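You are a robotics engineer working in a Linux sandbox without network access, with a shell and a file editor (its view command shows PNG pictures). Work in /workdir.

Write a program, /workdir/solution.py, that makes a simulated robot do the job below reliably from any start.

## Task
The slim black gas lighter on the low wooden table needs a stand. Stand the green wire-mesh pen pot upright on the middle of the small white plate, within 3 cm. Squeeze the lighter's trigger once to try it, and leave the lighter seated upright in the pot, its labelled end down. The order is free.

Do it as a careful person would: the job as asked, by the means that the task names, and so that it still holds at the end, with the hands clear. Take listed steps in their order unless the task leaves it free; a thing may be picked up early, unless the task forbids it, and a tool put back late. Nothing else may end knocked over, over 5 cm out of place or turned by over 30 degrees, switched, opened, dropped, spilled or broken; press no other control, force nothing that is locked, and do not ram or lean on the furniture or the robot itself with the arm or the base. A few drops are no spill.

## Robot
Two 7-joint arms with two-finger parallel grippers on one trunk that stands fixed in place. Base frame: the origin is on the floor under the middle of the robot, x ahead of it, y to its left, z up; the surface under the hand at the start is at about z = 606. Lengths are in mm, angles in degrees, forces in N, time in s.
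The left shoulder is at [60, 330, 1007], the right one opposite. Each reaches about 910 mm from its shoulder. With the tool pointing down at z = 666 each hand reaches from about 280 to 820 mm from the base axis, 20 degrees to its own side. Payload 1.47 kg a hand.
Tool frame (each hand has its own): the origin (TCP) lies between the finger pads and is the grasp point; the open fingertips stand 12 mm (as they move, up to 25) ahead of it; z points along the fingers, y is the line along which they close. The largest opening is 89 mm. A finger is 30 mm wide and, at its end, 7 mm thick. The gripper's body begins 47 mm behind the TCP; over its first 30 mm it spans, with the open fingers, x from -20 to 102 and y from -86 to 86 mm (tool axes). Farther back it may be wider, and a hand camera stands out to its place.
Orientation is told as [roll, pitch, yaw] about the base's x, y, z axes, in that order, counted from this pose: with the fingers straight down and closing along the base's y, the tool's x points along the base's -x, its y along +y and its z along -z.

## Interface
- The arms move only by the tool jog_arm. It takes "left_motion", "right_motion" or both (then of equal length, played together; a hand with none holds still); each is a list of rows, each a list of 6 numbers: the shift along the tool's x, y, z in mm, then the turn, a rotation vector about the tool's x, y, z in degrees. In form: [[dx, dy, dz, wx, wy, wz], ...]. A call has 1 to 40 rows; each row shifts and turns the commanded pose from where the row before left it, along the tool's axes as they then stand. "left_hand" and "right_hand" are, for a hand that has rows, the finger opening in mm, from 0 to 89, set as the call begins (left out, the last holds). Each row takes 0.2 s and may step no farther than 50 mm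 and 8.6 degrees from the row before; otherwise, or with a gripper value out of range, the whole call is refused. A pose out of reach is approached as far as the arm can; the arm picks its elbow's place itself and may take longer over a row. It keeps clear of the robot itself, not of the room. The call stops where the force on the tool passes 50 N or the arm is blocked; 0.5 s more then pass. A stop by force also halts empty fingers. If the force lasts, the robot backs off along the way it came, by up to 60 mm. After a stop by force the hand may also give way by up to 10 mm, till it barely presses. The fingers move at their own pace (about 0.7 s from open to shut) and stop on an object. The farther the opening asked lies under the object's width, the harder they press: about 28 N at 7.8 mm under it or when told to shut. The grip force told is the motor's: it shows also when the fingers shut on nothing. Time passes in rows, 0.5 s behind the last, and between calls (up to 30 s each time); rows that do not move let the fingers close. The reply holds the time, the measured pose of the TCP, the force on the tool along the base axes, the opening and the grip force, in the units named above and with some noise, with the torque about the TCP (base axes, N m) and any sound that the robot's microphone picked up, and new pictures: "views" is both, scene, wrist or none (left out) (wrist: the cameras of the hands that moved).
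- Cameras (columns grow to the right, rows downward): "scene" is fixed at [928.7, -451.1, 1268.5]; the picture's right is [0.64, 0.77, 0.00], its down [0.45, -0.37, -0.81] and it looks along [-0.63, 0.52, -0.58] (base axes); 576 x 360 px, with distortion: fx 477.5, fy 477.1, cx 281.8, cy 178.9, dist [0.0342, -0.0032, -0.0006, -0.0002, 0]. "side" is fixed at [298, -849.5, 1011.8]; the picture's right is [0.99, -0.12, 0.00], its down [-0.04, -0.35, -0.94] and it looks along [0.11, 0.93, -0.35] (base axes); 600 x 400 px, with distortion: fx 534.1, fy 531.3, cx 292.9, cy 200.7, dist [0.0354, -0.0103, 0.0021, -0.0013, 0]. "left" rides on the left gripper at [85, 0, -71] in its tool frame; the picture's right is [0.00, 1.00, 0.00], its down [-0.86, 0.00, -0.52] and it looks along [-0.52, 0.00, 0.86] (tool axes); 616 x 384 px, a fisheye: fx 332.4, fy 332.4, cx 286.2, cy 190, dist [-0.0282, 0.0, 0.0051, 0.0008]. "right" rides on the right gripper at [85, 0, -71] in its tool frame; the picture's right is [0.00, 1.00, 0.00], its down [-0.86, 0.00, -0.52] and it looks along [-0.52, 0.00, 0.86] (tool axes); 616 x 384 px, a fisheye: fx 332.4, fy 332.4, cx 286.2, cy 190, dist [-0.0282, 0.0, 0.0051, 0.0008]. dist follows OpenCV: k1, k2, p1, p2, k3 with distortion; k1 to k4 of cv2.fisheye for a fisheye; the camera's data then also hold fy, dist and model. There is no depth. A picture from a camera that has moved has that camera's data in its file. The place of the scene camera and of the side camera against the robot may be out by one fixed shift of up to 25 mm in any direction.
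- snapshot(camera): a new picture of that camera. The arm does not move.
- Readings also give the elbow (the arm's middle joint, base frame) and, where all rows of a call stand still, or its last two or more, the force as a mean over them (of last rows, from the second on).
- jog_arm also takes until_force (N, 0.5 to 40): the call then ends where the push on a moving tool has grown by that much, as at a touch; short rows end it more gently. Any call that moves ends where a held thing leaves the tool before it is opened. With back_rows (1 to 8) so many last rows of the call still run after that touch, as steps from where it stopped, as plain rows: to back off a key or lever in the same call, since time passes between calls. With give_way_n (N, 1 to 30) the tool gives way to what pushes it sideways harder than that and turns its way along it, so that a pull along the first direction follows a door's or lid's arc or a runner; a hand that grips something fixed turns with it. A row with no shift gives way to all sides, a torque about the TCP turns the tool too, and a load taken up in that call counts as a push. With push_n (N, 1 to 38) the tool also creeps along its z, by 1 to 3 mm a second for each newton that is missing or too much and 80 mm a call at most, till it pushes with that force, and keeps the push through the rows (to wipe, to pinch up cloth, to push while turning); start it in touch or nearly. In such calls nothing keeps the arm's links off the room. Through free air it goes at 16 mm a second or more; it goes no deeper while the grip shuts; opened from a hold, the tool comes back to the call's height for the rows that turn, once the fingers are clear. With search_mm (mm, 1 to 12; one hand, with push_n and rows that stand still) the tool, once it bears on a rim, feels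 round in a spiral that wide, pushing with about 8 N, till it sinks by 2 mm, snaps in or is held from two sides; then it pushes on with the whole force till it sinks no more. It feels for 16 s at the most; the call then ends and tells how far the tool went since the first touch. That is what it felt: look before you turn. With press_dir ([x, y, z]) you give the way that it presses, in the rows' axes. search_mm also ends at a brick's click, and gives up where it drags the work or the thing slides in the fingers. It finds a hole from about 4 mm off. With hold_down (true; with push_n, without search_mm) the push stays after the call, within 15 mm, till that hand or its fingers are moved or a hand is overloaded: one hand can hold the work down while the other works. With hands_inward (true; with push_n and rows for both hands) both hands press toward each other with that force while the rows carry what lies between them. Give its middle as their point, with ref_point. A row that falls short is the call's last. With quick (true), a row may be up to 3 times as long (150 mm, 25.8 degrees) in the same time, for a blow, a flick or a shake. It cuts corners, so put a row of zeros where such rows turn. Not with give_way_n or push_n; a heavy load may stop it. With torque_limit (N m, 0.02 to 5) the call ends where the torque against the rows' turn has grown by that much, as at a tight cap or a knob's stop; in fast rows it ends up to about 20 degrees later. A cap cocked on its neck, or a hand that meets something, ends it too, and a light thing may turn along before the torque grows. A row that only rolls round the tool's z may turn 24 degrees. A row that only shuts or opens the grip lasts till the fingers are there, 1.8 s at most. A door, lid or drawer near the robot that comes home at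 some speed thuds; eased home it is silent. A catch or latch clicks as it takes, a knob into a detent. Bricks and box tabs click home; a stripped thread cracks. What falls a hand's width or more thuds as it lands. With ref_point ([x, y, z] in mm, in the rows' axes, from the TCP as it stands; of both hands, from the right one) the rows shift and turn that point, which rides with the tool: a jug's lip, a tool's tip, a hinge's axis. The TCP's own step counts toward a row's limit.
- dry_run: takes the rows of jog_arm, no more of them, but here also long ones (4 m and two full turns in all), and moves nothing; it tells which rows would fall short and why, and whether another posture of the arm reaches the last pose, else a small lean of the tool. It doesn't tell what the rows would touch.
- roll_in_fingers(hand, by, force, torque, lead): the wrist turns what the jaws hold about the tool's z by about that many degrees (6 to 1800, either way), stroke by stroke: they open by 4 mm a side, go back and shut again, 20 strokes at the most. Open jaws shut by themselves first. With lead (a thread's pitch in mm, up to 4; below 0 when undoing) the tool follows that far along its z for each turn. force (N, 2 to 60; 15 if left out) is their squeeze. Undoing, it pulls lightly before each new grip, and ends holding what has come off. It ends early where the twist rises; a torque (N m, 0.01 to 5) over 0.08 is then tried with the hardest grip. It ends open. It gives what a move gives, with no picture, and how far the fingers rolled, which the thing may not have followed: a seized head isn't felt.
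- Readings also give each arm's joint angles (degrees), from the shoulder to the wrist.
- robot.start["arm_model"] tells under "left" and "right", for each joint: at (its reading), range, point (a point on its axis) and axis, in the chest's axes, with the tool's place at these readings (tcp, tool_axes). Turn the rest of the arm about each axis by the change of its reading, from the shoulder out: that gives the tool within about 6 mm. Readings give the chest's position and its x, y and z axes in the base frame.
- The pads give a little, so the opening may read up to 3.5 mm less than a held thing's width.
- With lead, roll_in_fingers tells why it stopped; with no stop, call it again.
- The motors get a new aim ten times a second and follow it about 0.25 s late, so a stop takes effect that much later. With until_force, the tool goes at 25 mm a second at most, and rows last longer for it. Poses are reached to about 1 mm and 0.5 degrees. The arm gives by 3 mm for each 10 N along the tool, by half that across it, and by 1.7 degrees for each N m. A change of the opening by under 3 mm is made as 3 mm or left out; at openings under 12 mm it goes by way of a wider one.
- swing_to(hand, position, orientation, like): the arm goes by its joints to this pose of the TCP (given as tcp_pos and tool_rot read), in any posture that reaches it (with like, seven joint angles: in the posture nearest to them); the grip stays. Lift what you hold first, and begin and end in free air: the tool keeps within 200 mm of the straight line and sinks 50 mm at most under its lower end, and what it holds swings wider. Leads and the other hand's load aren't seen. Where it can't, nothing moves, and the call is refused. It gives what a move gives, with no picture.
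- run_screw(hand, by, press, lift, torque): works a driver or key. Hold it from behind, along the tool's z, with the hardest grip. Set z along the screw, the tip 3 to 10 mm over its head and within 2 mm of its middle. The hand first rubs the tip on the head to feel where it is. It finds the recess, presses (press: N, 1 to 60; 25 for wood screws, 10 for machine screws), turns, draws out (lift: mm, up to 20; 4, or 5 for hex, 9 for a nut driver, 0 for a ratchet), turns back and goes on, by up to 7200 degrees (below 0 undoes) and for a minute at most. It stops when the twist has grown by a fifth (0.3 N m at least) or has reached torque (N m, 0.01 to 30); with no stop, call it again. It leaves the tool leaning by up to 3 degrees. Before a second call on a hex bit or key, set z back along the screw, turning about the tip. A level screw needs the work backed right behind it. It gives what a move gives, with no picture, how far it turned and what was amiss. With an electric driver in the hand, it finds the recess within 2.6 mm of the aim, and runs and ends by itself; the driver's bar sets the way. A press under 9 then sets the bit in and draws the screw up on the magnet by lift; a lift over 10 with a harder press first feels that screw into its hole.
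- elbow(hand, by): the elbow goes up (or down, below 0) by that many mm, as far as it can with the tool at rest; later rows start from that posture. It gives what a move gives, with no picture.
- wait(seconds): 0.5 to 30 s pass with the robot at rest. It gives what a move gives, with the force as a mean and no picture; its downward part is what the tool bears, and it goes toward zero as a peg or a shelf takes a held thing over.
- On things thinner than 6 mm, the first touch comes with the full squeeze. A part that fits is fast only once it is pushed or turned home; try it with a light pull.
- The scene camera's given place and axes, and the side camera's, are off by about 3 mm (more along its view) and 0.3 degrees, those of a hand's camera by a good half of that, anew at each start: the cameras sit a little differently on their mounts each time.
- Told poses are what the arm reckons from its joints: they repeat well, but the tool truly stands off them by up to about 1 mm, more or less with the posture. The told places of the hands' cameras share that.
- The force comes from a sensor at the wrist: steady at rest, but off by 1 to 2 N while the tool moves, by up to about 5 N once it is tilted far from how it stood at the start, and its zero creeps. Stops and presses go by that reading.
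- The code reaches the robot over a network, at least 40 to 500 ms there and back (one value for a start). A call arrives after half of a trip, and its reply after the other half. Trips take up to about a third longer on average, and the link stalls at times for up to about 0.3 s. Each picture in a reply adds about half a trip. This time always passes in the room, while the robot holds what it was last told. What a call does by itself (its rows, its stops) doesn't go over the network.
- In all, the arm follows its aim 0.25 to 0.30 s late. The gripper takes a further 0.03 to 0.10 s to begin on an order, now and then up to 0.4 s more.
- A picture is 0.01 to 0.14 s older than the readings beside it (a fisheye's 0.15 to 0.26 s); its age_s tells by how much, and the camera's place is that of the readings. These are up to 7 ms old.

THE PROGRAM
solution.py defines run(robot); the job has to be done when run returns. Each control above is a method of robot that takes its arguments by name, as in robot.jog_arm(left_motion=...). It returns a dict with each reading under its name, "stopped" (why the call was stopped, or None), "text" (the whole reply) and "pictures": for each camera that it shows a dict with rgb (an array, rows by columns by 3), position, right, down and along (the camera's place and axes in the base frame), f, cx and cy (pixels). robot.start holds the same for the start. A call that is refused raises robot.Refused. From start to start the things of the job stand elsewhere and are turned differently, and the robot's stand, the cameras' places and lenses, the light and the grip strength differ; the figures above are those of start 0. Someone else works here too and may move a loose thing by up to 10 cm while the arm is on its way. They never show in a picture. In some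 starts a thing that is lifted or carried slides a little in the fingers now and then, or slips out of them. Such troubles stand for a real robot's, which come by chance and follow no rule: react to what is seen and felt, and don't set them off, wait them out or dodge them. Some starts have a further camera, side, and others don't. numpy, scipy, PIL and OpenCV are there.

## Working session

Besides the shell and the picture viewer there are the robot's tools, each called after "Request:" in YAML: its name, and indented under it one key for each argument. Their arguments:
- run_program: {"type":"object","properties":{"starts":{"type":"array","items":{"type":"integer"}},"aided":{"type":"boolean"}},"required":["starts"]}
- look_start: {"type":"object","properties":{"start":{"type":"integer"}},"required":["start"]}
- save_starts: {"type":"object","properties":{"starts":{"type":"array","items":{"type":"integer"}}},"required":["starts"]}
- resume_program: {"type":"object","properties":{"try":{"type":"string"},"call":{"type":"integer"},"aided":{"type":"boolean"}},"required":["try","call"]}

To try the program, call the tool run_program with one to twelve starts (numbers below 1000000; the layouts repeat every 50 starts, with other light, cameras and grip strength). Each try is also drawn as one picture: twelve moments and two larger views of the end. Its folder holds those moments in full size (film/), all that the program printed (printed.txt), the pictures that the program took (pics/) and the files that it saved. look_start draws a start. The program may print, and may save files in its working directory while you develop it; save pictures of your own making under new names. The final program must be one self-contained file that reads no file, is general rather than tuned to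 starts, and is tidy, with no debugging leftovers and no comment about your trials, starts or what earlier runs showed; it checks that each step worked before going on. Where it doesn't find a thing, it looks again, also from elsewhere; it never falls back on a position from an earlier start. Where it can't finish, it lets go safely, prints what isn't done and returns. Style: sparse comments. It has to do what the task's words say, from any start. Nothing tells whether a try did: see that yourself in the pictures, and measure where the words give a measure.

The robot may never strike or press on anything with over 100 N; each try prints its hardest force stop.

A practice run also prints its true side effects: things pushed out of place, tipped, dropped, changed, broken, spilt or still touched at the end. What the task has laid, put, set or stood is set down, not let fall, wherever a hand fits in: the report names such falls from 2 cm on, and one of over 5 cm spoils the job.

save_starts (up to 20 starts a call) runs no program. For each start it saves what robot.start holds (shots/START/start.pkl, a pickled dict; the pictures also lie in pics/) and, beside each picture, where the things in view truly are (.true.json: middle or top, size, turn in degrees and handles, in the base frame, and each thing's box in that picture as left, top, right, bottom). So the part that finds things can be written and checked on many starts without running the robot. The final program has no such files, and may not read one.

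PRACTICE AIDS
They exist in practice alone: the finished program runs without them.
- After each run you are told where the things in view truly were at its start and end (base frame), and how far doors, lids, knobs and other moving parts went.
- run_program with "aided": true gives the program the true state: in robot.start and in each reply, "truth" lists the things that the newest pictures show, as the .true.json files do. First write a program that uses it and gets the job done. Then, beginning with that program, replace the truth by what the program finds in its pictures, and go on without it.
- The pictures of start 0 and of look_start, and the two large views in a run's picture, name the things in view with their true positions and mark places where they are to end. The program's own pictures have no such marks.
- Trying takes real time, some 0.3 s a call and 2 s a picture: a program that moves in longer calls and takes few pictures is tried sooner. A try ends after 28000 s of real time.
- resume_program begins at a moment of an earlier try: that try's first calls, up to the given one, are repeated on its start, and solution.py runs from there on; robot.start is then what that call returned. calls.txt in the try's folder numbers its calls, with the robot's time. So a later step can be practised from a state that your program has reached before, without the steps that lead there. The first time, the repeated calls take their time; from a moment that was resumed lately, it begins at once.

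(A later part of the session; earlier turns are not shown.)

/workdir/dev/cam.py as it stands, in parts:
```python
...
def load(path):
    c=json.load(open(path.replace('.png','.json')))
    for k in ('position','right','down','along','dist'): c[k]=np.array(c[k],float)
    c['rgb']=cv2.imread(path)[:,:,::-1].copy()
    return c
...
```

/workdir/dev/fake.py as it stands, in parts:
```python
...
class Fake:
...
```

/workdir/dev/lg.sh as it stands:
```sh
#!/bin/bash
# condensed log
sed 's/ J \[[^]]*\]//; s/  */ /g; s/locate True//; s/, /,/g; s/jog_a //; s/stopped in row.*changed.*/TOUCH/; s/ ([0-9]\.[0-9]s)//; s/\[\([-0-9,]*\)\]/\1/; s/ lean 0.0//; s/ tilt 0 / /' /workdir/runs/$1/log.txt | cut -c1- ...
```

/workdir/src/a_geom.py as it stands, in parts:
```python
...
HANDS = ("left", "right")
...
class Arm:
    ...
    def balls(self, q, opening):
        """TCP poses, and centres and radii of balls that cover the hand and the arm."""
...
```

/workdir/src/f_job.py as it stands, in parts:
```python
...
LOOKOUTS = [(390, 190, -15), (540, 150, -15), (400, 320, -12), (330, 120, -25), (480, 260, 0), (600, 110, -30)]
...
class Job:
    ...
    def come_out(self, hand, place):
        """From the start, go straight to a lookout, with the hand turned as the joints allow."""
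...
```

```bash
cd /workdir; dev/lg.sh 012_start55 150 | grep -v 'swing\|  plate at' | tail -62; echo; dev/lg.sh 012_start66 150 | grep -v 'swing' | tail -40
```

```text
  lighter at 610,327,714 lean 0.1 | err [-1.2,-1.6,-0.3] dyaw 1 q0.84 h92 n8
 #76 t162 l 610,327,805 w 52.1 F [0.3,0.1,0.1]
 #77 t164 l 610,327,805 w 21.6 F [0.3,0.2,0.2]
HOOK topple
 #78 t168 l 594,171,824 w 21.6 F [0.5,0.0,-1.3]
 #79 t170 l 581,52,824 w 21.6 F [0.3,0.4,-1.2]
 see_load True lighter at 581,52,730 lean 0.3 | err [-1.4,-3.6,1.6] tilt 3 dyaw -0 best q0.81 n11 slid [3.6 0.4]
 #82 t174 l 581,51,827 w 21.6 F [0.2,0.2,-1.3]
 #83 t178 l 592,-17,803 w 21.6 F [0.5,0.3,-1.5]
 #84 t180 l 591,-17,803 w 70.0 F [0.5,0.2,0.0] heard: click,click
Looking again: hook.
 #85 t181 l 585,-37,823 w 70.0 F [0.4,0.3,-0.1] left hand out of reach,approached as far as the arm can: row 3 (row 3: the arm is stretched; short by 
 #86 t183 l 583,-38,833 w 70.0 F [0.5,0.4,0.0] left hand out of reach,approached as far as the arm can: row 1 (row 1: the arm is stretched; short by 2
 #87 t185 l 583,-38,833 w 88.8 F [0.5,0.4,0.0]
  pot at 480,-145,663 lean 3.6 | err [3.9,0.0,-0.8] tilt 1 q0.55 h138 n1
  lighter at 850,318,714 | err [283.6,368.4,76.5] tilt 84 dyaw 115 q0.54 h60 n81
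 plan_pick lighter->pot NONE
 plan_pick lighter->pot NONE
 plan_pick lighter->None NONE
 plan_pick lighter->None NONE
Looking again: no way is free.
  pot at 480,-145,663 lean 3.5 | err [4.2,-0.0,-0.8] tilt 1 q0.56 h139 n1
  lighter at 868,319,714 | err [301.8,368.7,76.5] tilt 84 dyaw 57 q0.56 h60 n20
 plan_pick lighter->pot NONE
 plan_pick lighter->pot NONE
 plan_pick lighter->None NONE
 plan_pick lighter->None NONE
Looking again: no way is free.
  pot at 480,-145,663 lean 3.6 | err [4.1,0.1,-0.9] tilt 1 q0.55 h137 n6
  lighter at 873,319,714 | err [306.5,368.8,76.5] tilt 84 dyaw 43 q0.58 h62 n8
 plan_pick lighter->pot NONE
 plan_pick lighter->pot NONE
 plan_pick lighter->None NONE
 plan_pick lighter->None NONE
Looking again: no way is free.
  pot at 480,-145,663 lean 3.6 | err [4.1,-0.1,-0.8] tilt 1 q0.56 h140 n1
  lighter at 874,316,714 | err [308.2,365.6,76.5] tilt 84 dyaw 139 q0.61 h64 n8
 plan_pick lighter->pot NONE
 plan_pick lighter->pot NONE
 plan_pick lighter->None NONE
 plan_pick lighter->None NONE
Looking again: no way is free.
  pot at 480,-145,663 lean 3.5 | err [4.1,0.1,-0.8] tilt 1 q0.55 h137 n6
  lighter at 876,315,714 | err [310.1,365.3,76.5] tilt 84 dyaw 145 q0.60 h63 n8
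 plan_pick lighter->pot NONE
 plan_pick lighter->pot NONE
 plan_pick lighter->None NONE
 plan_pick lighter->None NONE
Looking again: no way is free.
  pot at 480,-145,663 lean 3.5 | err [4.1,0.1,-0.8] tilt 1 q0.56 h138 n1
  lighter at 874,316,714 | err [308.2,365.9,76.5] tilt 84 dyaw 129 q0.60 h63 n8
 plan_pick lighter->pot NONE
 plan_pick lighter->pot NONE
 plan_pick lighter->None NONE
 plan_pick lighter->None NONE
Looking again: no way is free.
  pot at 480,-145,663 lean 3.5 | err [4.1,-0.0,-0.8] tilt 1 q0.56 h138 n1
  lighter at 874,316,714 | err [308.3,365.7,76.5] tilt 84 dyaw 144 q0.60 h63 n8
 plan_pick lighter->pot NONE
Stopping: there is no safe way to take hold.
Not done: the lighter is not seated in the pot; the trigger is not squeezed.
cpu 28 s,103 calls

HOOK topple
 #22 t41 l 555,2,714 w 34.6 F [0.2,0.6,-1.3]
 #23 t42 l 568,8,715 w 34.6 F [0.0,0.8,-0.9]
 see_load True lighter at 577,15,718 lean 1.4 | err [-1.9,-2.8,-0.5] tilt 1 dyaw -1 best q0.54 n11 slid [15.3 1.5]
 #26 t45 l 569,10,730 w 34.6 F [-0.2,0.1,-1.3]
 #27 t48 l 535,8,708 w 34.6 F [-0.1,0.9,-1.1]
 #28 t50 l 535,8,708 w 70.3 F [-0.4,0.9,-0.2]
Looking again: hook.
 #29 t52 l 482,-21,706 w 70.0 F [-0.1,0.8,-0.1]
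 #30 t55 l 482,-21,920 w 70.0 F [0.0,0.5,0.1] heard: click,click,click
 #31 t56 l 482,-21,920 w 88.9 F [0.0,0.4,0.0]
Traceback (most recent call last):
 File "solution.py",line 1233,in run
 _run(SPY)
 ~~~~^^^^^
 File "solution.py",line 1204,in run
 job.work()
 ~~~~~~~~^^
 File "solution.py",line 1190,in work
 self.let_go()
 ~~~~~~~~~~~^^
 File "solution.py",line 1185,in let_go
 self.withdraw()
 ~~~~~~~~~~~~~^^
 File "solution.py",line 1118,in withdraw
 self.park(hand)
 ~~~~~~~~~^^^^^^
 File "solution.py",line 860,in park
 if not self.go_to(hand,[(x,y,tilt,(340 - y) / 25) for x,y,tilt in places]):
 ~~~~~~~~~~^^^^^^^^^^^^^^^^^^^^^^^^^^^^^^^^^^^^^^^^^^^^^^^^^^^^^^^^^^^^^^^
 File "solution.py",line 848,in go_to
 costs = options[:,3] + np.abs(options[:,4]) / 60 + 1.5 * self.unseen(hand,goals)
 ~~~~~~~~~~~^^^^^^^^^^^^^
 File "solution.py",line 836,in unseen
 view,pose = self.sample_view[hand]
 ~~~~~~~~~~~~~~~~^^^^^^
TypeError: 'NoneType' object is not subscriptable

CRASH
cpu 11 s,32 calls
```

View /workdir/runs/012_start55/film.png

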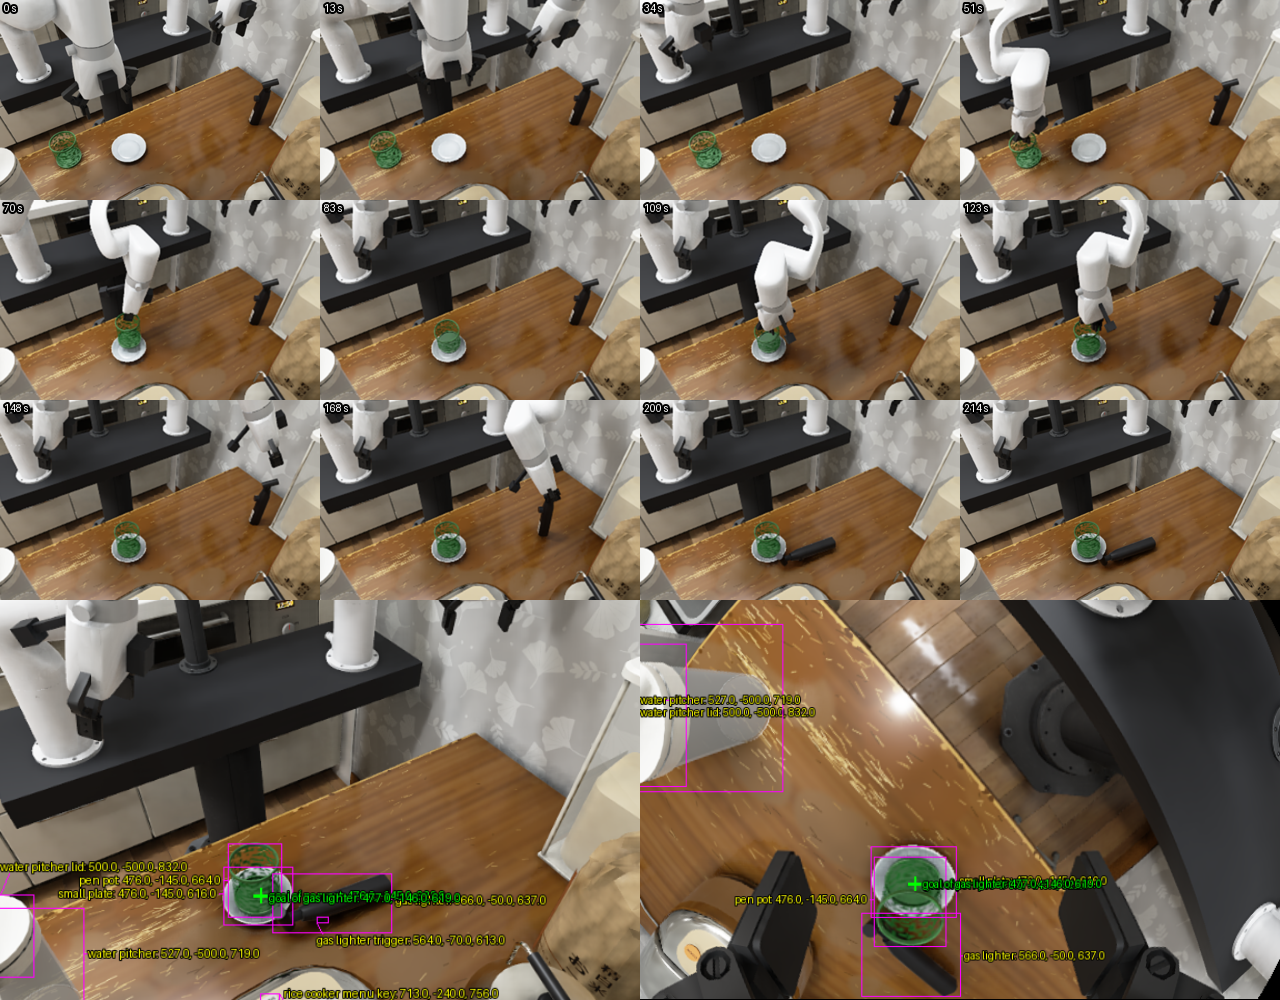

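```bash
cd /workdir && head -22 runs/012_start66/log.txt | cut -c1-330; echo; dev/lg.sh 012_start55 150 | grep -v 'swing\|  plate at' | sed -n 10,62p; cat dev/pv.py
```

```text
   #3 t3 jog_a l [455, 180, 943] J [-66, 30, 95, 118, -26, 76, -138] w 88.9 F [0.0, 0.2, 0.6] the left forearm leant on something, up to 18 N stopped in row 8 (left hand): the arm was blocked (forearm on something outside); the commanded pose is now the measured one
Looking again: the left hand did not arrive: stopped in row 8 (left hand): the arm was blocked (forearm on something outside); the commanded pose is now the measured one.
  locate True plate at [350, 166, 616] lean 0.0 | err [-2.8, -0.0, -0.1] tilt 0 q0.66 h96 n5 (0.1s)
  locate True pot at [524, -228, 655] lean 0.0 | err [-2.8, -2.0, -0.0] tilt 0 q0.81 h171 n5 (0.1s)
  locate True lighter at [565, 13, 713] lean 0.1 | err [-2.0, -0.3, -0.7] tilt 0 dyaw -0 q0.77 h169 n12 (0.4s)
  plan_pick pot->plate NONE (0.3s)
  plan_pick pot->plate NONE (0.3s)
  plan_pick pot->None NONE (0.3s)
  plan_pick lighter->None NONE (0.2s)
  plan_pick lighter->None NONE (0.7s)
Looking again: no way is free.
  locate True plate at [351, 166, 616] lean 0.0 | err [-2.5, 0.2, -0.1] tilt 0 q0.66 h95 n1 (0.0s)
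  locate True pot at [524, -228, 655] lean 0.0 | err [-2.5, -1.6, -0.1] tilt 0 q0.79 h168 n1 (0.0s)
  locate True lighter at [565, 13, 713] lean 0.0 | err [-1.8, 0.2, -0.7] tilt 0 dyaw 0 q0.77 h168 n8 (0.2s)
  plan_pick pot->plate NONE (0.3s)
  plan_pick pot->plate NONE (0.3s)
  plan_pick pot->None NONE (0.3s)
  plan_pick lighter->None NONE (0.2s)
  plan_pick lighter->None NONE (0.7s)
Looking again: no way is free.
  locate True plate at [351, 166, 616] lean 0.0 | err [-2.5, 0.3, -0.1] tilt 0 q0.66 h96 n1 (0.0s)
  locate True pot at [524, -228, 655] lean 0.0 | err [-2.5, -1.6, -0.1] tilt 0 q0.79 h167 n1 (0.0s)

 #18 t38 r 395,-295,920 w 35.6 F [0.2,0.0,0.2]
 #19 t46 r 395,-295,757 w 35.6 F [0.1,-0.1,0.1]
  pot at 400,-336,655 | err [-2.0,-2.0,0.3] q0.56 h94 n1
 #22 t51 r 381,-302,701 w 35.6 F [0.1,0.0,-0.1]
 #23 t53 r 381,-302,701 w 7.6 F [0.0,-0.1,0.1]
 #24 t57 r 398,-237,747 w 7.6 F [0.0,-0.3,-0.9]
 see_load True pot at 429,-259,705 lean 0.6 | err [1.1,-1.4,2.6] tilt 1 best q0.67 n11 slid [3.8 0.5]
 #27 t61 r 443,-127,747 w 7.6 F [0.1,0.0,-0.6]
 see_load True pot at 474,-148,704 lean 0.3 | err [1.3,-1.2,1.5] tilt 1 best q0.74 n11 slid [3.1 0.6]
 #30 t64 r 444,-128,746 w 7.6 F [0.2,-0.1,-0.8]
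HOOK rim
 #31 t66 r 420,-109,746 w 7.6 F [0.3,-0.2,-0.5]
 #32 t70 r 420,-109,720 w 7.6 F [-0.3,-0.4,0.2] TOUCH
 #33 t72 r 420,-109,720 w 30.0 F [0.0,-0.5,0.4]
Looking again: hook.
 #34 t73 r 420,-109,720 w 36.1 F [0.0,-0.5,0.2]
 #35 t76 r 428,-96,777 w 36.1 F [-0.1,-0.3,0.3]
 #36 t78 r 427,-97,920 w 36.1 F [0.3,-0.1,0.3]
 #37 t80 r 427,-97,920 w 88.5 F [0.2,-0.1,0.3]
  pot at 471,-140,665 lean 16.5 | err [3.7,0.2,-1.6] tilt 13 q0.65 h166 n15
  lighter at 610,330,713 | err [-1.2,0.6,-0.5] dyaw 1 q0.69 h101 n8
 plan_pick pot->plate left cost 1.5 tilt 16
 #42 t92 l 499,-107,920 w 35.6 F [-0.2,0.1,0.2]
 #43 t100 l 499,-108,768 w 35.6 F [-0.1,0.4,0.0]
  pot at 467,-140,666 lean 13.9 | err [0.0,0.1,-0.7] tilt 13 q0.70 h150 n1
 #46 t103 l 491,-113,773 w 35.6 F [-0.2,0.4,0.2]
  pot at 467,-140,666 lean 13.6 | err [-0.3,-0.2,-0.6] tilt 13 q0.75 h159 n1
 #49 t109 l 477,-108,715 w 35.6 F [-0.2,0.1,0.2]
 #50 t111 l 477,-108,715 w 6.7 F [0.0,-0.4,0.1]
 #51 t114 l 456,-96,747 w 6.7 F [0.2,0.0,-0.9]
 see_load True pot at 456,-133,700 lean 0.1 | err [-0.9,-0.3,-1.2] tilt 1 best q0.73 n11 slid [2.8 0.1]
 #54 t117 l 477,-109,746 w 6.7 F [-0.1,0.1,-0.9]
 see_load True pot at 477,-146,700 lean 0.1 | err [-0.5,-1.0,-1.1] tilt 1 best q0.75 n11 slid [2.5 0.1]
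 #57 t120 l 475,-109,749 w 6.7 F [-0.2,0.1,-1.0]
 #58 t123 l 475,-109,722 w 6.7 F [-0.1,0.1,-0.8]
 #59 t126 l 476,-109,709 w 6.7 F [-0.3,0.2,0.1] TOUCH
 #60 t127 l 476,-109,709 w 6.7 F [0.3,0.3,0.4] TOUCH
 #61 t129 l 476,-109,709 w 36.4 F [0.3,0.2,0.2]
 #62 t132 l 475,-109,770 w 36.4 F [0.0,0.2,0.0]
 #63 t134 l 476,-109,920 w 36.4 F [-0.1,0.3,0.1]
 #64 t136 l 476,-109,920 w 88.8 F [0.0,0.1,0.2]
  pot at 479,-145,663 lean 2.9 | err [3.0,-0.3,-1.4] tilt 1 q0.60 h151 n1
  lighter at 610,330,713 | err [-1.3,0.6,-0.5] dyaw 1 q0.70 h102 n8
 plan_pick lighter->pot left cost 8.9 tilt 30
 #69 t150 l 594,304,920 w 52.1 F [0.2,0.2,0.3]
 #70 t154 l 594,304,857 w 52.1 F [0.4,0.5,0.3]
  lighter at 609,327,714 lean 0.1 | err [-1.6,-1.8,-0.3] dyaw 1 q0.83 h91 n8
 #73 t157 l 593,303,857 w 52.1 F [0.3,0.4,0.2]
  lighter at 610,327,714 lean 0.1 | err [-1.2,-1.6,-0.3] dyaw 1 q0.84 h92 n8
 #76 t162 l 610,327,805 w 52.1 F [0.3,0.1,0.1]
 #77 t164 l 610,327,805 w 21.6 F [0.3,0.2,0.2]
HOOK topple
 #78 t168 l 594,171,824 w 21.6 F [0.5,0.0,-1.3]
# pv.py run:call ... -> pictures with true outlines, and the lighter map
exec(open('dev/tr.py').read().split("if __name__")[0])
ims=[]; cache={}; name=sys.argv[1]
for a in sys.argv[2:]:
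    r,c=a.split(':'); 
    if r not in cache: cache={r:{v.call:v for v in replay_views(pickle.load(open(f'runs/{r}/log.pkl','rb')))}}
    v=cache[r][int(c)]; T={t['name']:t for t in v.truth or [] if 'centre' in t}
    ims.append(draw(v,[(th,truepose(th,T[NAMES[th.name]])) for th in THINGS if NAMES[th.name] in T and th.name==name]))
    if name!='-': ims.append(cv2.cvtColor(np.uint8(v.maps[name]*127+128),cv2.COLOR_GRAY2BGR))
cv2.imwrite('v/a.png',mont(ims,2,1.0))
```

View /workdir/runs/012_start66/film.png

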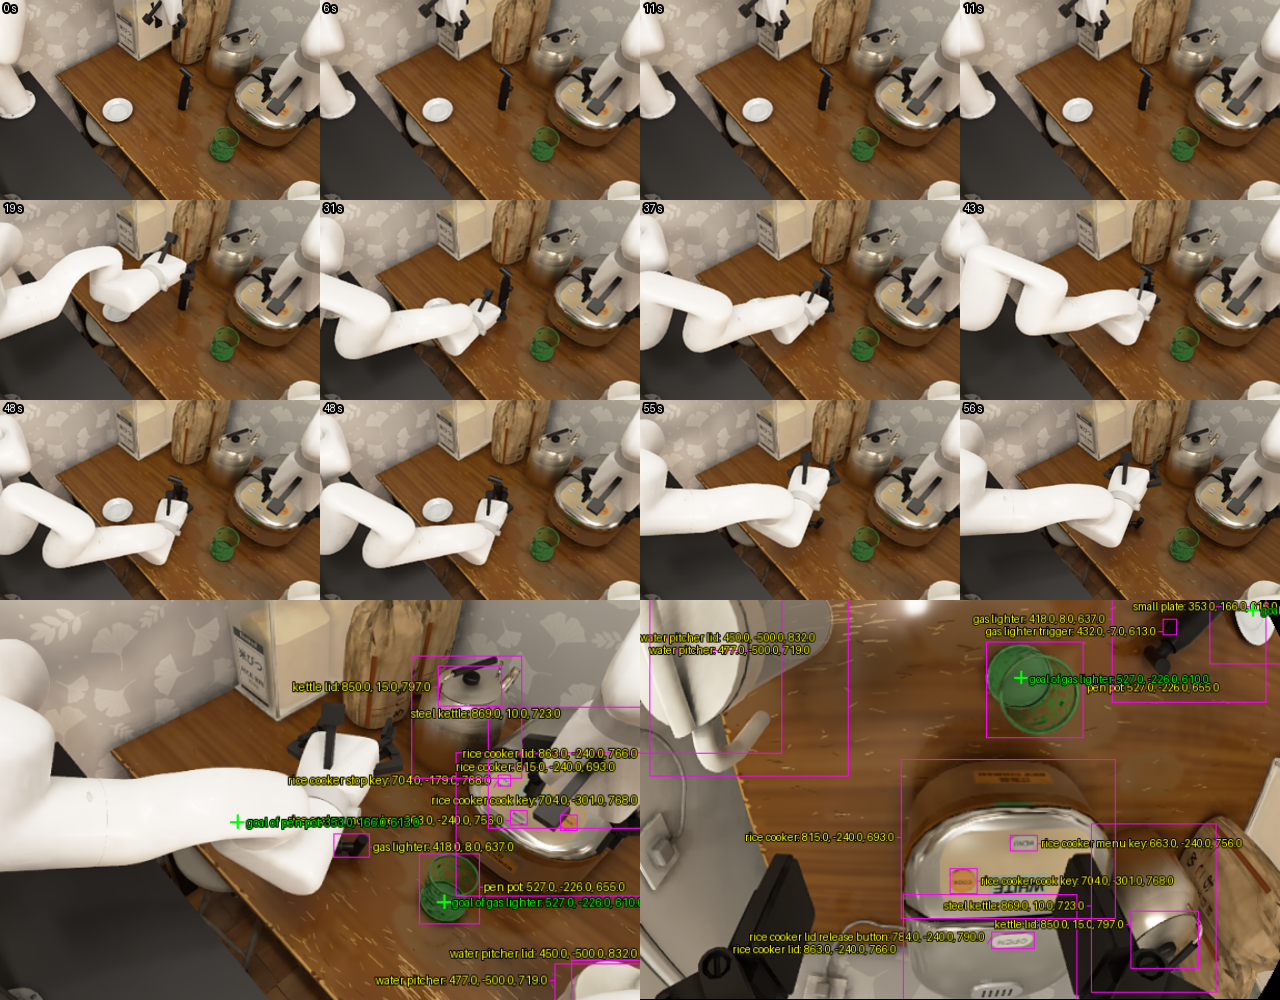

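```bash
cd /workdir && cat dev/lay.py; ls shots | tr '\n' ' '; python - <<'E'
import pickle,numpy as np
log=pickle.load(open('runs/012_start66/log.pkl','rb'))
for i in (0,3):
    print(log[i][2]['text'][:1500] if i else {k:v for k,v in log[i][2].items() if k.startswith('left')})
print(np.round(log[3][1]['left_motion'],1).tolist())
d=pickle.load(open('shots/16/start.pkl','rb')); print({k:v for k,v in d.items() if k.startswith('left')})
E
ls runs/012_start66 runs/012_start66/film runs/012_start66/pics | head -40
```

```text
import pickle,json,glob,numpy as np
def layout(s):
    d=pickle.load(open(f'shots/{s}/start.pkl','rb'))
    T={t['name']:t for f in glob.glob(f'shots/{s}/pics/*.true.json') for t in json.load(open(f))['things'] if 'centre' in t}
    ref={'rice cooker':(815,-240),'paper rice sack':(818,225),'rice storage bin':(808,438),'water pitcher':(477,-500),'steel kettle':(869,10)}
    off=np.median([np.array(T[k]['centre'][:2])-v for k,v in ref.items() if k in T],0)
    return d,T,off
if __name__=='__main__':
  for s in range(30):
    d,T,off=layout(s)
    f=lambda n:'%4d %4d'%tuple(T[n]['centre'][:2])
    print('%2d pot %s plate %s lighter %s yaw %4d off %3d %3d L %4d %4d %4d R %4d %4d %4d'%(s,f('pen pot'),f('small plate'),f('gas lighter'),T['gas lighter']['yaw'],*off,*d['left_tcp_pos'],*d['right_tcp_pos']))
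0 1 10 11 12 13 14 15 16 17 18 19 2 20 21 22 23 24 25 26 27 28 29 3 4 5 6 7 8 9 {'left_tcp_pos': [617.6, 170.3, 875.2], 'left_tool_rot': [0.0, 0.0, 0.0], 'left_ft_force': [0.0, 0.0, 0.0], 'left_moment': [0.0, 0.0, 0.0], 'left_width': 88.9, 'left_gripper_force': 0.1, 'left_joint angles': [-32.6, 45.8, 64.6, 94.8, -44.0, 68.6, -137.4], 'left_elbow': [276.0, 411.9, 1195.0]}
time_s: 2.7
left_tcp_pos: [455.0, 180.2, 943.2]
left_tool_rot: [0.1, 10.0, -0.4]
left_ft_force: [0.0, 0.2, 0.6]
left_moment: [-0.03, -0.02, 0.01]
left_width: 88.9
left_gripper_force: 0.0
left_joint angles: [-65.5, 30.4, 95.4, 118.5, -25.7, 75.7, -138.4]
left_elbow: [167.0, 439.0, 1262.1]
right_tcp_pos: [533.4, -327.8, 951.7]
right_tool_rot: [0.0, 0.0, -0.1]
right_ft_force: [-0.1, 0.4, -0.1]
right_moment: [-0.06, -0.01, 0.0]
right_width: 88.9
right_gripper_force: 0.0
right_joint angles: [99.7, -33.5, -86.8, 115.6, -35.7, 70.6, -152.9]
right_elbow: [139.0, -477.9, 1253.0]
left joints allow a turn about the tool's z of: [60.0, -360.0]
the left forearm leant on something, up to 18 N
chest position: [-0.0, -0.3, 1007.0]
chest axes: [[1.0, 0.0, 0.0], [0.0, 1.0, 0.0002], [0.0, -0.0002, 1.0]]
stops so far: 1
stopped in row 8 (left hand): the arm was blocked (forearm on something outside); the commanded pose is now the measured one
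[[-0.0, 0.0, -24.8, 0.0, 0.0, 0.0], [32.5, 2.8, -8.6, 0.0, 2.1, 0.0], [32.8, 2.8, -7.3, 0.0, 2.1, 0.0], [33.1, 2.8, -6.1, 0.0, 2.1, 0.0], [33.3, 2.8, -4.9, 0.0, 2.1, 0.0], [33.4, 2.8, -3.6, 0.0, 2.1, 0.0], [33.5, 2.8, -2.4, 0.0, 2.1, 0.0], [33.6, 2.8, -1.1, 0.0, 2.1, 0.0], [0.0, 0.0, 0.0, 0.0, 0.0, 0.0], [0.0, 0.0, 0.0, 0.0, 0.0, 0.0]]
{'left_tcp_pos': [596.5, 235.2, 861.0], 'left_tool_rot': [0.0, -0.1, -0.1], 'left_ft_force': [0.0, 0.0, 0.0], 'left_moment': [0.0, 0.0, 0.0], 'left_width': 88.9, 'left_gripper_force': 0.2, 'left_joint angles': [-24.1, 25.7, 38.3, 107.5, -19.7, 53.4, -156.8], 'left_elbow': [222.9, 367.2, 1253.0]}
runs/012_start66:
calls.txt
film
film.png
log.pkl
log.txt
pics
printed.txt
solution.py

runs/012_start66/film:
00_0s.png
01_6s.png
02_11s.png
03_11s.png
04_19s.png
05_31s.png
06_37s.png
07_43s.png
08_48s.png
09_48s.png
10_55s.png
11_56s.png

runs/012_start66/pics:
000_left.json
000_left.png
000_right.json
000_right.png
000_scene.json
000_scene.png
000_side.json
000_side.png
001_left.json
001_left.png
002_right.json
002_right.png
004_left.json
004_left.png
005_right.json
```

Request:
save_starts:
  starts: [50,51,52,53,54,55,56,57,58,59,60,61,62,63,64,65,66,67,68,69]

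```text
shots/50: start.pkl, pics/000_scene.true.json, pics/000_right.true.json, pics/000_left.true.json, pics/000_side.true.json
shots/51: start.pkl, pics/000_scene.true.json, pics/000_right.true.json, pics/000_left.true.json, pics/000_side.true.json
shots/52: start.pkl, pics/000_scene.true.json, pics/000_right.true.json, pics/000_left.true.json, pics/000_side.true.json
shots/53: start.pkl, pics/000_scene.true.json, pics/000_right.true.json, pics/000_left.true.json, pics/000_side.true.json
shots/54: start.pkl, pics/000_scene.true.json, pics/000_right.true.json, pics/000_left.true.json, pics/000_side.true.json
shots/55: start.pkl, pics/000_scene.true.json, pics/000_right.true.json, pics/000_left.true.json, pics/000_side.true.json
shots/56: start.pkl, pics/000_scene.true.json, pics/000_right.true.json, pics/000_left.true.json, pics/000_side.true.json
shots/57: start.pkl, pics/000_scene.true.json, pics/000_right.true.json, pics/000_left.true.json, pics/000_side.true.json
shots/58: start.pkl, pics/000_scene.true.json, pics/000_right.true.json, pics/000_left.true.json, pics/000_side.true.json
shots/59: start.pkl, pics/000_scene.true.json, pics/000_right.true.json, pics/000_left.true.json, pics/000_side.true.json
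shots/60: start.pkl, pics/000_scene.true.json, pics/000_right.true.json, pics/000_left.true.json, pics/000_side.true.json
shots/61: start.pkl, pics/000_scene.true.json, pics/000_right.true.json, pics/000_left.true.json, pics/000_side.true.json
shots/62: start.pkl, pics/000_scene.true.json, pics/000_right.true.json, pics/000_left.true.json, pics/000_side.true.json
shots/63: start.pkl, pics/000_scene.true.json, pics/000_right.true.json, pics/000_left.true.json, pics/000_side.true.json
shots/64: start.pkl, pics/000_scene.true.json, pics/000_right.true.json, pics/000_left.true.json, pics/000_side.true.json
shots/65: start.pkl, pics/000_scene.true.json, pics/000_right.true.json, pics/000_left.true.json, pics/000_side.true.json
shots/66: start.pkl, pics/000_scene.true.json, pics/000_right.true.json, pics/000_left.true.json, pics/000_side.true.json
shots/67: start.pkl, pics/000_scene.true.json, pics/000_right.true.json, pics/000_left.true.json, pics/000_side.true.json
shots/68: start.pkl, pics/000_scene.true.json, pics/000_right.true.json, pics/000_left.true.json, pics/000_side.true.json
shots/69: start.pkl, pics/000_scene.true.json, pics/000_right.true.json, pics/000_left.true.json, pics/000_side.true.json
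```

Request:
save_starts:
  starts: [70,71,72,73,74,75,76,77,78,79,100,101,102,103,104,105,106,107,108,109]

```text
shots/70: start.pkl, pics/000_scene.true.json, pics/000_right.true.json, pics/000_left.true.json, pics/000_side.true.json
shots/71: start.pkl, pics/000_scene.true.json, pics/000_right.true.json, pics/000_left.true.json, pics/000_side.true.json
shots/72: start.pkl, pics/000_scene.true.json, pics/000_right.true.json, pics/000_left.true.json, pics/000_side.true.json
shots/73: start.pkl, pics/000_scene.true.json, pics/000_right.true.json, pics/000_left.true.json, pics/000_side.true.json
shots/74: start.pkl, pics/000_scene.true.json, pics/000_right.true.json, pics/000_left.true.json, pics/000_side.true.json
shots/75: start.pkl, pics/000_scene.true.json, pics/000_right.true.json, pics/000_left.true.json, pics/000_side.true.json
shots/76: start.pkl, pics/000_scene.true.json, pics/000_right.true.json, pics/000_left.true.json, pics/000_side.true.json
shots/77: start.pkl, pics/000_scene.true.json, pics/000_right.true.json, pics/000_left.true.json, pics/000_side.true.json
shots/78: start.pkl, pics/000_scene.true.json, pics/000_right.true.json, pics/000_left.true.json, pics/000_side.true.json
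shots/79: start.pkl, pics/000_scene.true.json, pics/000_right.true.json, pics/000_left.true.json, pics/000_side.true.json
shots/100: start.pkl, pics/000_scene.true.json, pics/000_right.true.json, pics/000_left.true.json, pics/000_side.true.json
shots/101: start.pkl, pics/000_scene.true.json, pics/000_right.true.json, pics/000_left.true.json, pics/000_side.true.json
shots/102: start.pkl, pics/000_scene.true.json, pics/000_right.true.json, pics/000_left.true.json, pics/000_side.true.json
shots/103: start.pkl, pics/000_scene.true.json, pics/000_right.true.json, pics/000_left.true.json, pics/000_side.true.json
shots/104: start.pkl, pics/000_scene.true.json, pics/000_right.true.json, pics/000_left.true.json, pics/000_side.true.json
shots/105: start.pkl, pics/000_scene.true.json, pics/000_right.true.json, pics/000_left.true.json, pics/000_side.true.json
shots/106: start.pkl, pics/000_scene.true.json, pics/000_right.true.json, pics/000_left.true.json, pics/000_side.true.json
shots/107: start.pkl, pics/000_scene.true.json, pics/000_right.true.json, pics/000_left.true.json, pics/000_side.true.json
shots/108: start.pkl, pics/000_scene.true.json, pics/000_right.true.json, pics/000_left.true.json, pics/000_side.true.json
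shots/109: start.pkl, pics/000_scene.true.json, pics/000_right.true.json, pics/000_left.true.json, pics/000_side.true.json
```

Request:
save_starts:
  starts: [110,111,112,113,114,115,116,117,118,119,120,121,122,123,124,125,126,127,128,129]

```text
shots/110: start.pkl, pics/000_scene.true.json, pics/000_right.true.json, pics/000_left.true.json, pics/000_side.true.json
shots/111: start.pkl, pics/000_scene.true.json, pics/000_right.true.json, pics/000_left.true.json, pics/000_side.true.json
shots/112: start.pkl, pics/000_scene.true.json, pics/000_right.true.json, pics/000_left.true.json, pics/000_side.true.json
shots/113: start.pkl, pics/000_scene.true.json, pics/000_right.true.json, pics/000_left.true.json, pics/000_side.true.json
shots/114: start.pkl, pics/000_scene.true.json, pics/000_right.true.json, pics/000_left.true.json, pics/000_side.true.json
shots/115: start.pkl, pics/000_scene.true.json, pics/000_right.true.json, pics/000_left.true.json, pics/000_side.true.json
shots/116: start.pkl, pics/000_scene.true.json, pics/000_right.true.json, pics/000_left.true.json, pics/000_side.true.json
shots/117: start.pkl, pics/000_scene.true.json, pics/000_right.true.json, pics/000_left.true.json, pics/000_side.true.json
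shots/118: start.pkl, pics/000_scene.true.json, pics/000_right.true.json, pics/000_left.true.json, pics/000_side.true.json
shots/119: start.pkl, pics/000_scene.true.json, pics/000_right.true.json, pics/000_left.true.json, pics/000_side.true.json
shots/120: start.pkl, pics/000_scene.true.json, pics/000_right.true.json, pics/000_left.true.json, pics/000_side.true.json
shots/121: start.pkl, pics/000_scene.true.json, pics/000_right.true.json, pics/000_left.true.json, pics/000_side.true.json
shots/122: start.pkl, pics/000_scene.true.json, pics/000_right.true.json, pics/000_left.true.json, pics/000_side.true.json
shots/123: start.pkl, pics/000_scene.true.json, pics/000_right.true.json, pics/000_left.true.json, pics/000_side.true.json
shots/124: start.pkl, pics/000_scene.true.json, pics/000_right.true.json, pics/000_left.true.json, pics/000_side.true.json
shots/125: start.pkl, pics/000_scene.true.json, pics/000_right.true.json, pics/000_left.true.json, pics/000_side.true.json
shots/126: start.pkl, pics/000_scene.true.json, pics/000_right.true.json, pics/000_left.true.json, pics/000_side.true.json
shots/127: start.pkl, pics/000_scene.true.json, pics/000_right.true.json, pics/000_left.true.json, pics/000_side.true.json
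shots/128: start.pkl, pics/000_scene.true.json, pics/000_right.true.json, pics/000_left.true.json, pics/000_side.true.json
shots/129: start.pkl, pics/000_scene.true.json, pics/000_right.true.json, pics/000_left.true.json, pics/000_side.true.json
```

```bash
cd /workdir && cat > dev/t9.py <<'E'
# start postures and the first move: clearances in the box model
exec(open('dev/fake.py').read().rsplit("if __name__",1)[0])
ALL=[*range(30),*range(50,80),*range(100,130)]
def clear(r,h,q):
    _,c,rad=r.arms[h].balls(q,89); c=c[0]; out={}
    for k,(lo,hi,_) in r.box.items():
        d=np.linalg.norm(np.maximum(np.maximum(lo-c,c-hi),0),axis=1)-rad; out[k]=d.min()
    return out
if __name__=='__main__':
  R=[]
  for n in ALL:
    r=Fake(n); d=r.d; c0={k:min(clear(r,h,r.q[h])[k] for h in HANDS) for k in r.box}
    R.append([*d['left_tcp_pos'],*d['left_elbow'],*d['right_tcp_pos'],*d['right_elbow'],*r.off,*d['left_tool_rot'],*d['right_tool_rot']])
    job=Job(r)
    for h in HANDS: job.come_out(h,LOOKOUTS[0])
    bad=['%s %d>%d'%(k,c0[k],v) for k,v in r.clear.items() if k in c0 and v<25]
    if bad or abs(d['left_joint angles'][0])>70: print(n,np.round(r.off),'L',np.int32(d['left_tcp_pos']),np.int32(d['left_joint angles']),'->',np.int32(np.degrees(r.q['left'][0]))[:3],*bad)
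  R=np.array(R); np.set_printoptions(suppress=True,linewidth=200,precision=0); print(R.min(0)); print(R.max(0))
E
python dev/t9.py; python - <<'E'
import pickle,numpy as np
d=pickle.load(open('/workdir/shots/66/start.pkl','rb')); print(d['arm_model']['left']['range'],d['arm_model']['right']['range'])
E
```

```text
[[-175.0, 175.0], [-116.0, 118.0], [-175.0, 175.0], [-3.0, 181.0], [-175.0, 175.0], [-95.0, 178.0], [-175.0, 175.0]] [[-175.0, 175.0], [-116.0, 118.0], [-175.0, 175.0], [-3.0, 181.0], [-175.0, 175.0], [-95.0, 178.0], [-175.0, 175.0]]Traceback (most recent call last):
  File "/workdir/dev/t9.py", line 15, in <module>
    for h in HANDS: job.come_out(h,LOOKOUTS[0])
                    ~~~~~~~~~~~~^^^^^^^^^^^^^^^
  File "src/f_job.py", line 97, in come_out
    _, least = planner.follow(np.repeat(planner.now, len(goals), 0), [np.array([up] * len(goals)), goals], 89)
               ~~~~~~~~~~~~~~^^^^^^^^^^^^^^^^^^^^^^^^^^^^^^^^^^^^^^^^^^^^^^^^^^^^^^^^^^^^^^^^^^^^^^^^^^^^^^^^^
  File "src/e_plan.py", line 126, in follow
    margins, reached = self.margins(q, opening, target, held)
                       ~~~~~~~~~~~~^^^^^^^^^^^^^^^^^^^^^^^^^^
  File "src/e_plan.py", line 98, in margins
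    low = np.hypot(np.maximum(self.room.at(self.room.low, centres), 0),
                              ^^^^^^^^^^^^
AttributeError: 'NoneType' object has no attribute 'at'
```

```bash
cd /workdir && sed -i 's/    job=Job(r)$/    job=Job(r); job.room=Room(job.look(),[])/' dev/t9.py && python dev/t9.py | sed 's/  */ /g'
```

```text
10 [ 0. -50.] L [595 237 892] [ -12 19 24 106 -9 56 -163] -> [-11 -10 29] bin -4>-4 beaker 23>24 wall 15>16
11 [0. 0.] L [331 210 903] [ 39 -31 -15 155 -10 55 -147] -> [ 44 -10 -22] wall 0>16
13 [0. 0.] L [554 321 858] [ 53 21 -56 119 23 50 164] -> [ 80 -15 -49] bin 5>5
28 [-50. 50.] L [601 282 862] [ -38 29 49 107 -27 55 -156] -> [-46 -21 57] beaker 10>11 sack 22>22
50 [0. 0.] L [611 249 854] [ -31 32 46 103 -28 56 -153] -> [-44 -20 56] bin 13>13 beaker 7>8 wall 6>9
60 [ 0. -50.] L [546 250 897] [ -23 10 34 118 -7 53 -165] -> [-21 -13 36] wall 12>13
61 [0. 0.] L [332 207 914] [ 40 -32 -15 154 -9 57 -147] -> [ 43 -10 -22] wall -1>16
63 [0. 0.] L [351 173 856] [ 60 -19 -33 153 -15 44 -139] -> [ 63 -12 -41] wall 19>-1
66 [0. 0.] L [617 170 875] [ -32 45 64 94 -44 68 -137] -> [-80 32 111] wall 2>-36
70 [ 0. -50.] L [532 218 869] [ -19 12 33 121 -8 48 -160] -> [-19 -13 35] wall 18>22
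73 [-50. 50.] L [550 328 863] [ 54 20 -56 120 22 50 164] -> [ 79 -15 -48] bin -9>-9
76 [ 0. -50.] L [358 157 896] [ 39 -19 -9 148 -4 50 -146] -> [ 38 -9 -17] wall -3>-4
102 [0. 0.] L [578 319 881] [ 46 21 -49 112 19 54 167] -> [ 69 -12 -39] bin -3>0 beaker 18>18
105 [50. 0.] L [585 257 845] [ -36 28 48 111 -27 52 -153] -> [-45 -20 56] wall 4>9
107 [50. 50.] L [301 249 862] [ 44 -40 -28 166 -22 52 -144] -> [ 58 -11 -35] wall 6>-4
111 [0. 0.] L [515 281 944] [-29 40 60 84 144 -75 33] -> [-25 33 65] wall 10>20
113 [0. 0.] L [348 178 862] [ 54 -21 -27 154 -13 44 -142] -> [ 57 -11 -35] wall 18>1
116 [0. 0.] L [607 252 845] [ -32 32 46 105 -28 54 -153] -> [-44 -20 56] bin 10>10 beaker 8>10 wall 4>7
117 [0. 0.] L [547 333 949] [-104 -28 93 113 31 68 156] -> [-61 -34 70]
119 [50. 0.] L [352 171 867] [ 61 -21 -33 152 -16 46 -138] -> [ 65 -12 -42] wall 12>-2
120 [ 0. -50.] L [591 229 927] [ -13 17 26 103 -8 61 -163] -> [-12 -10 30] wall 17>22
126 [ 0. -50.] L [343 189 871] [ 32 -22 -6 155 -3 46 -150] -> [ 32 -9 -12] wall -8>-16
[ 302. -1. 845. -33. 205. 1195. 299. -750. 846. 14. -523. 1184. -50. -50. -0. -0. -0. -0. -0. -0.]
[ 644. 342. 955. 277. 463. 1304. 647. -49. 975. 293. -288. 1304. 50. 50. 0. 0. 0. 0. 0. 0.]
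```

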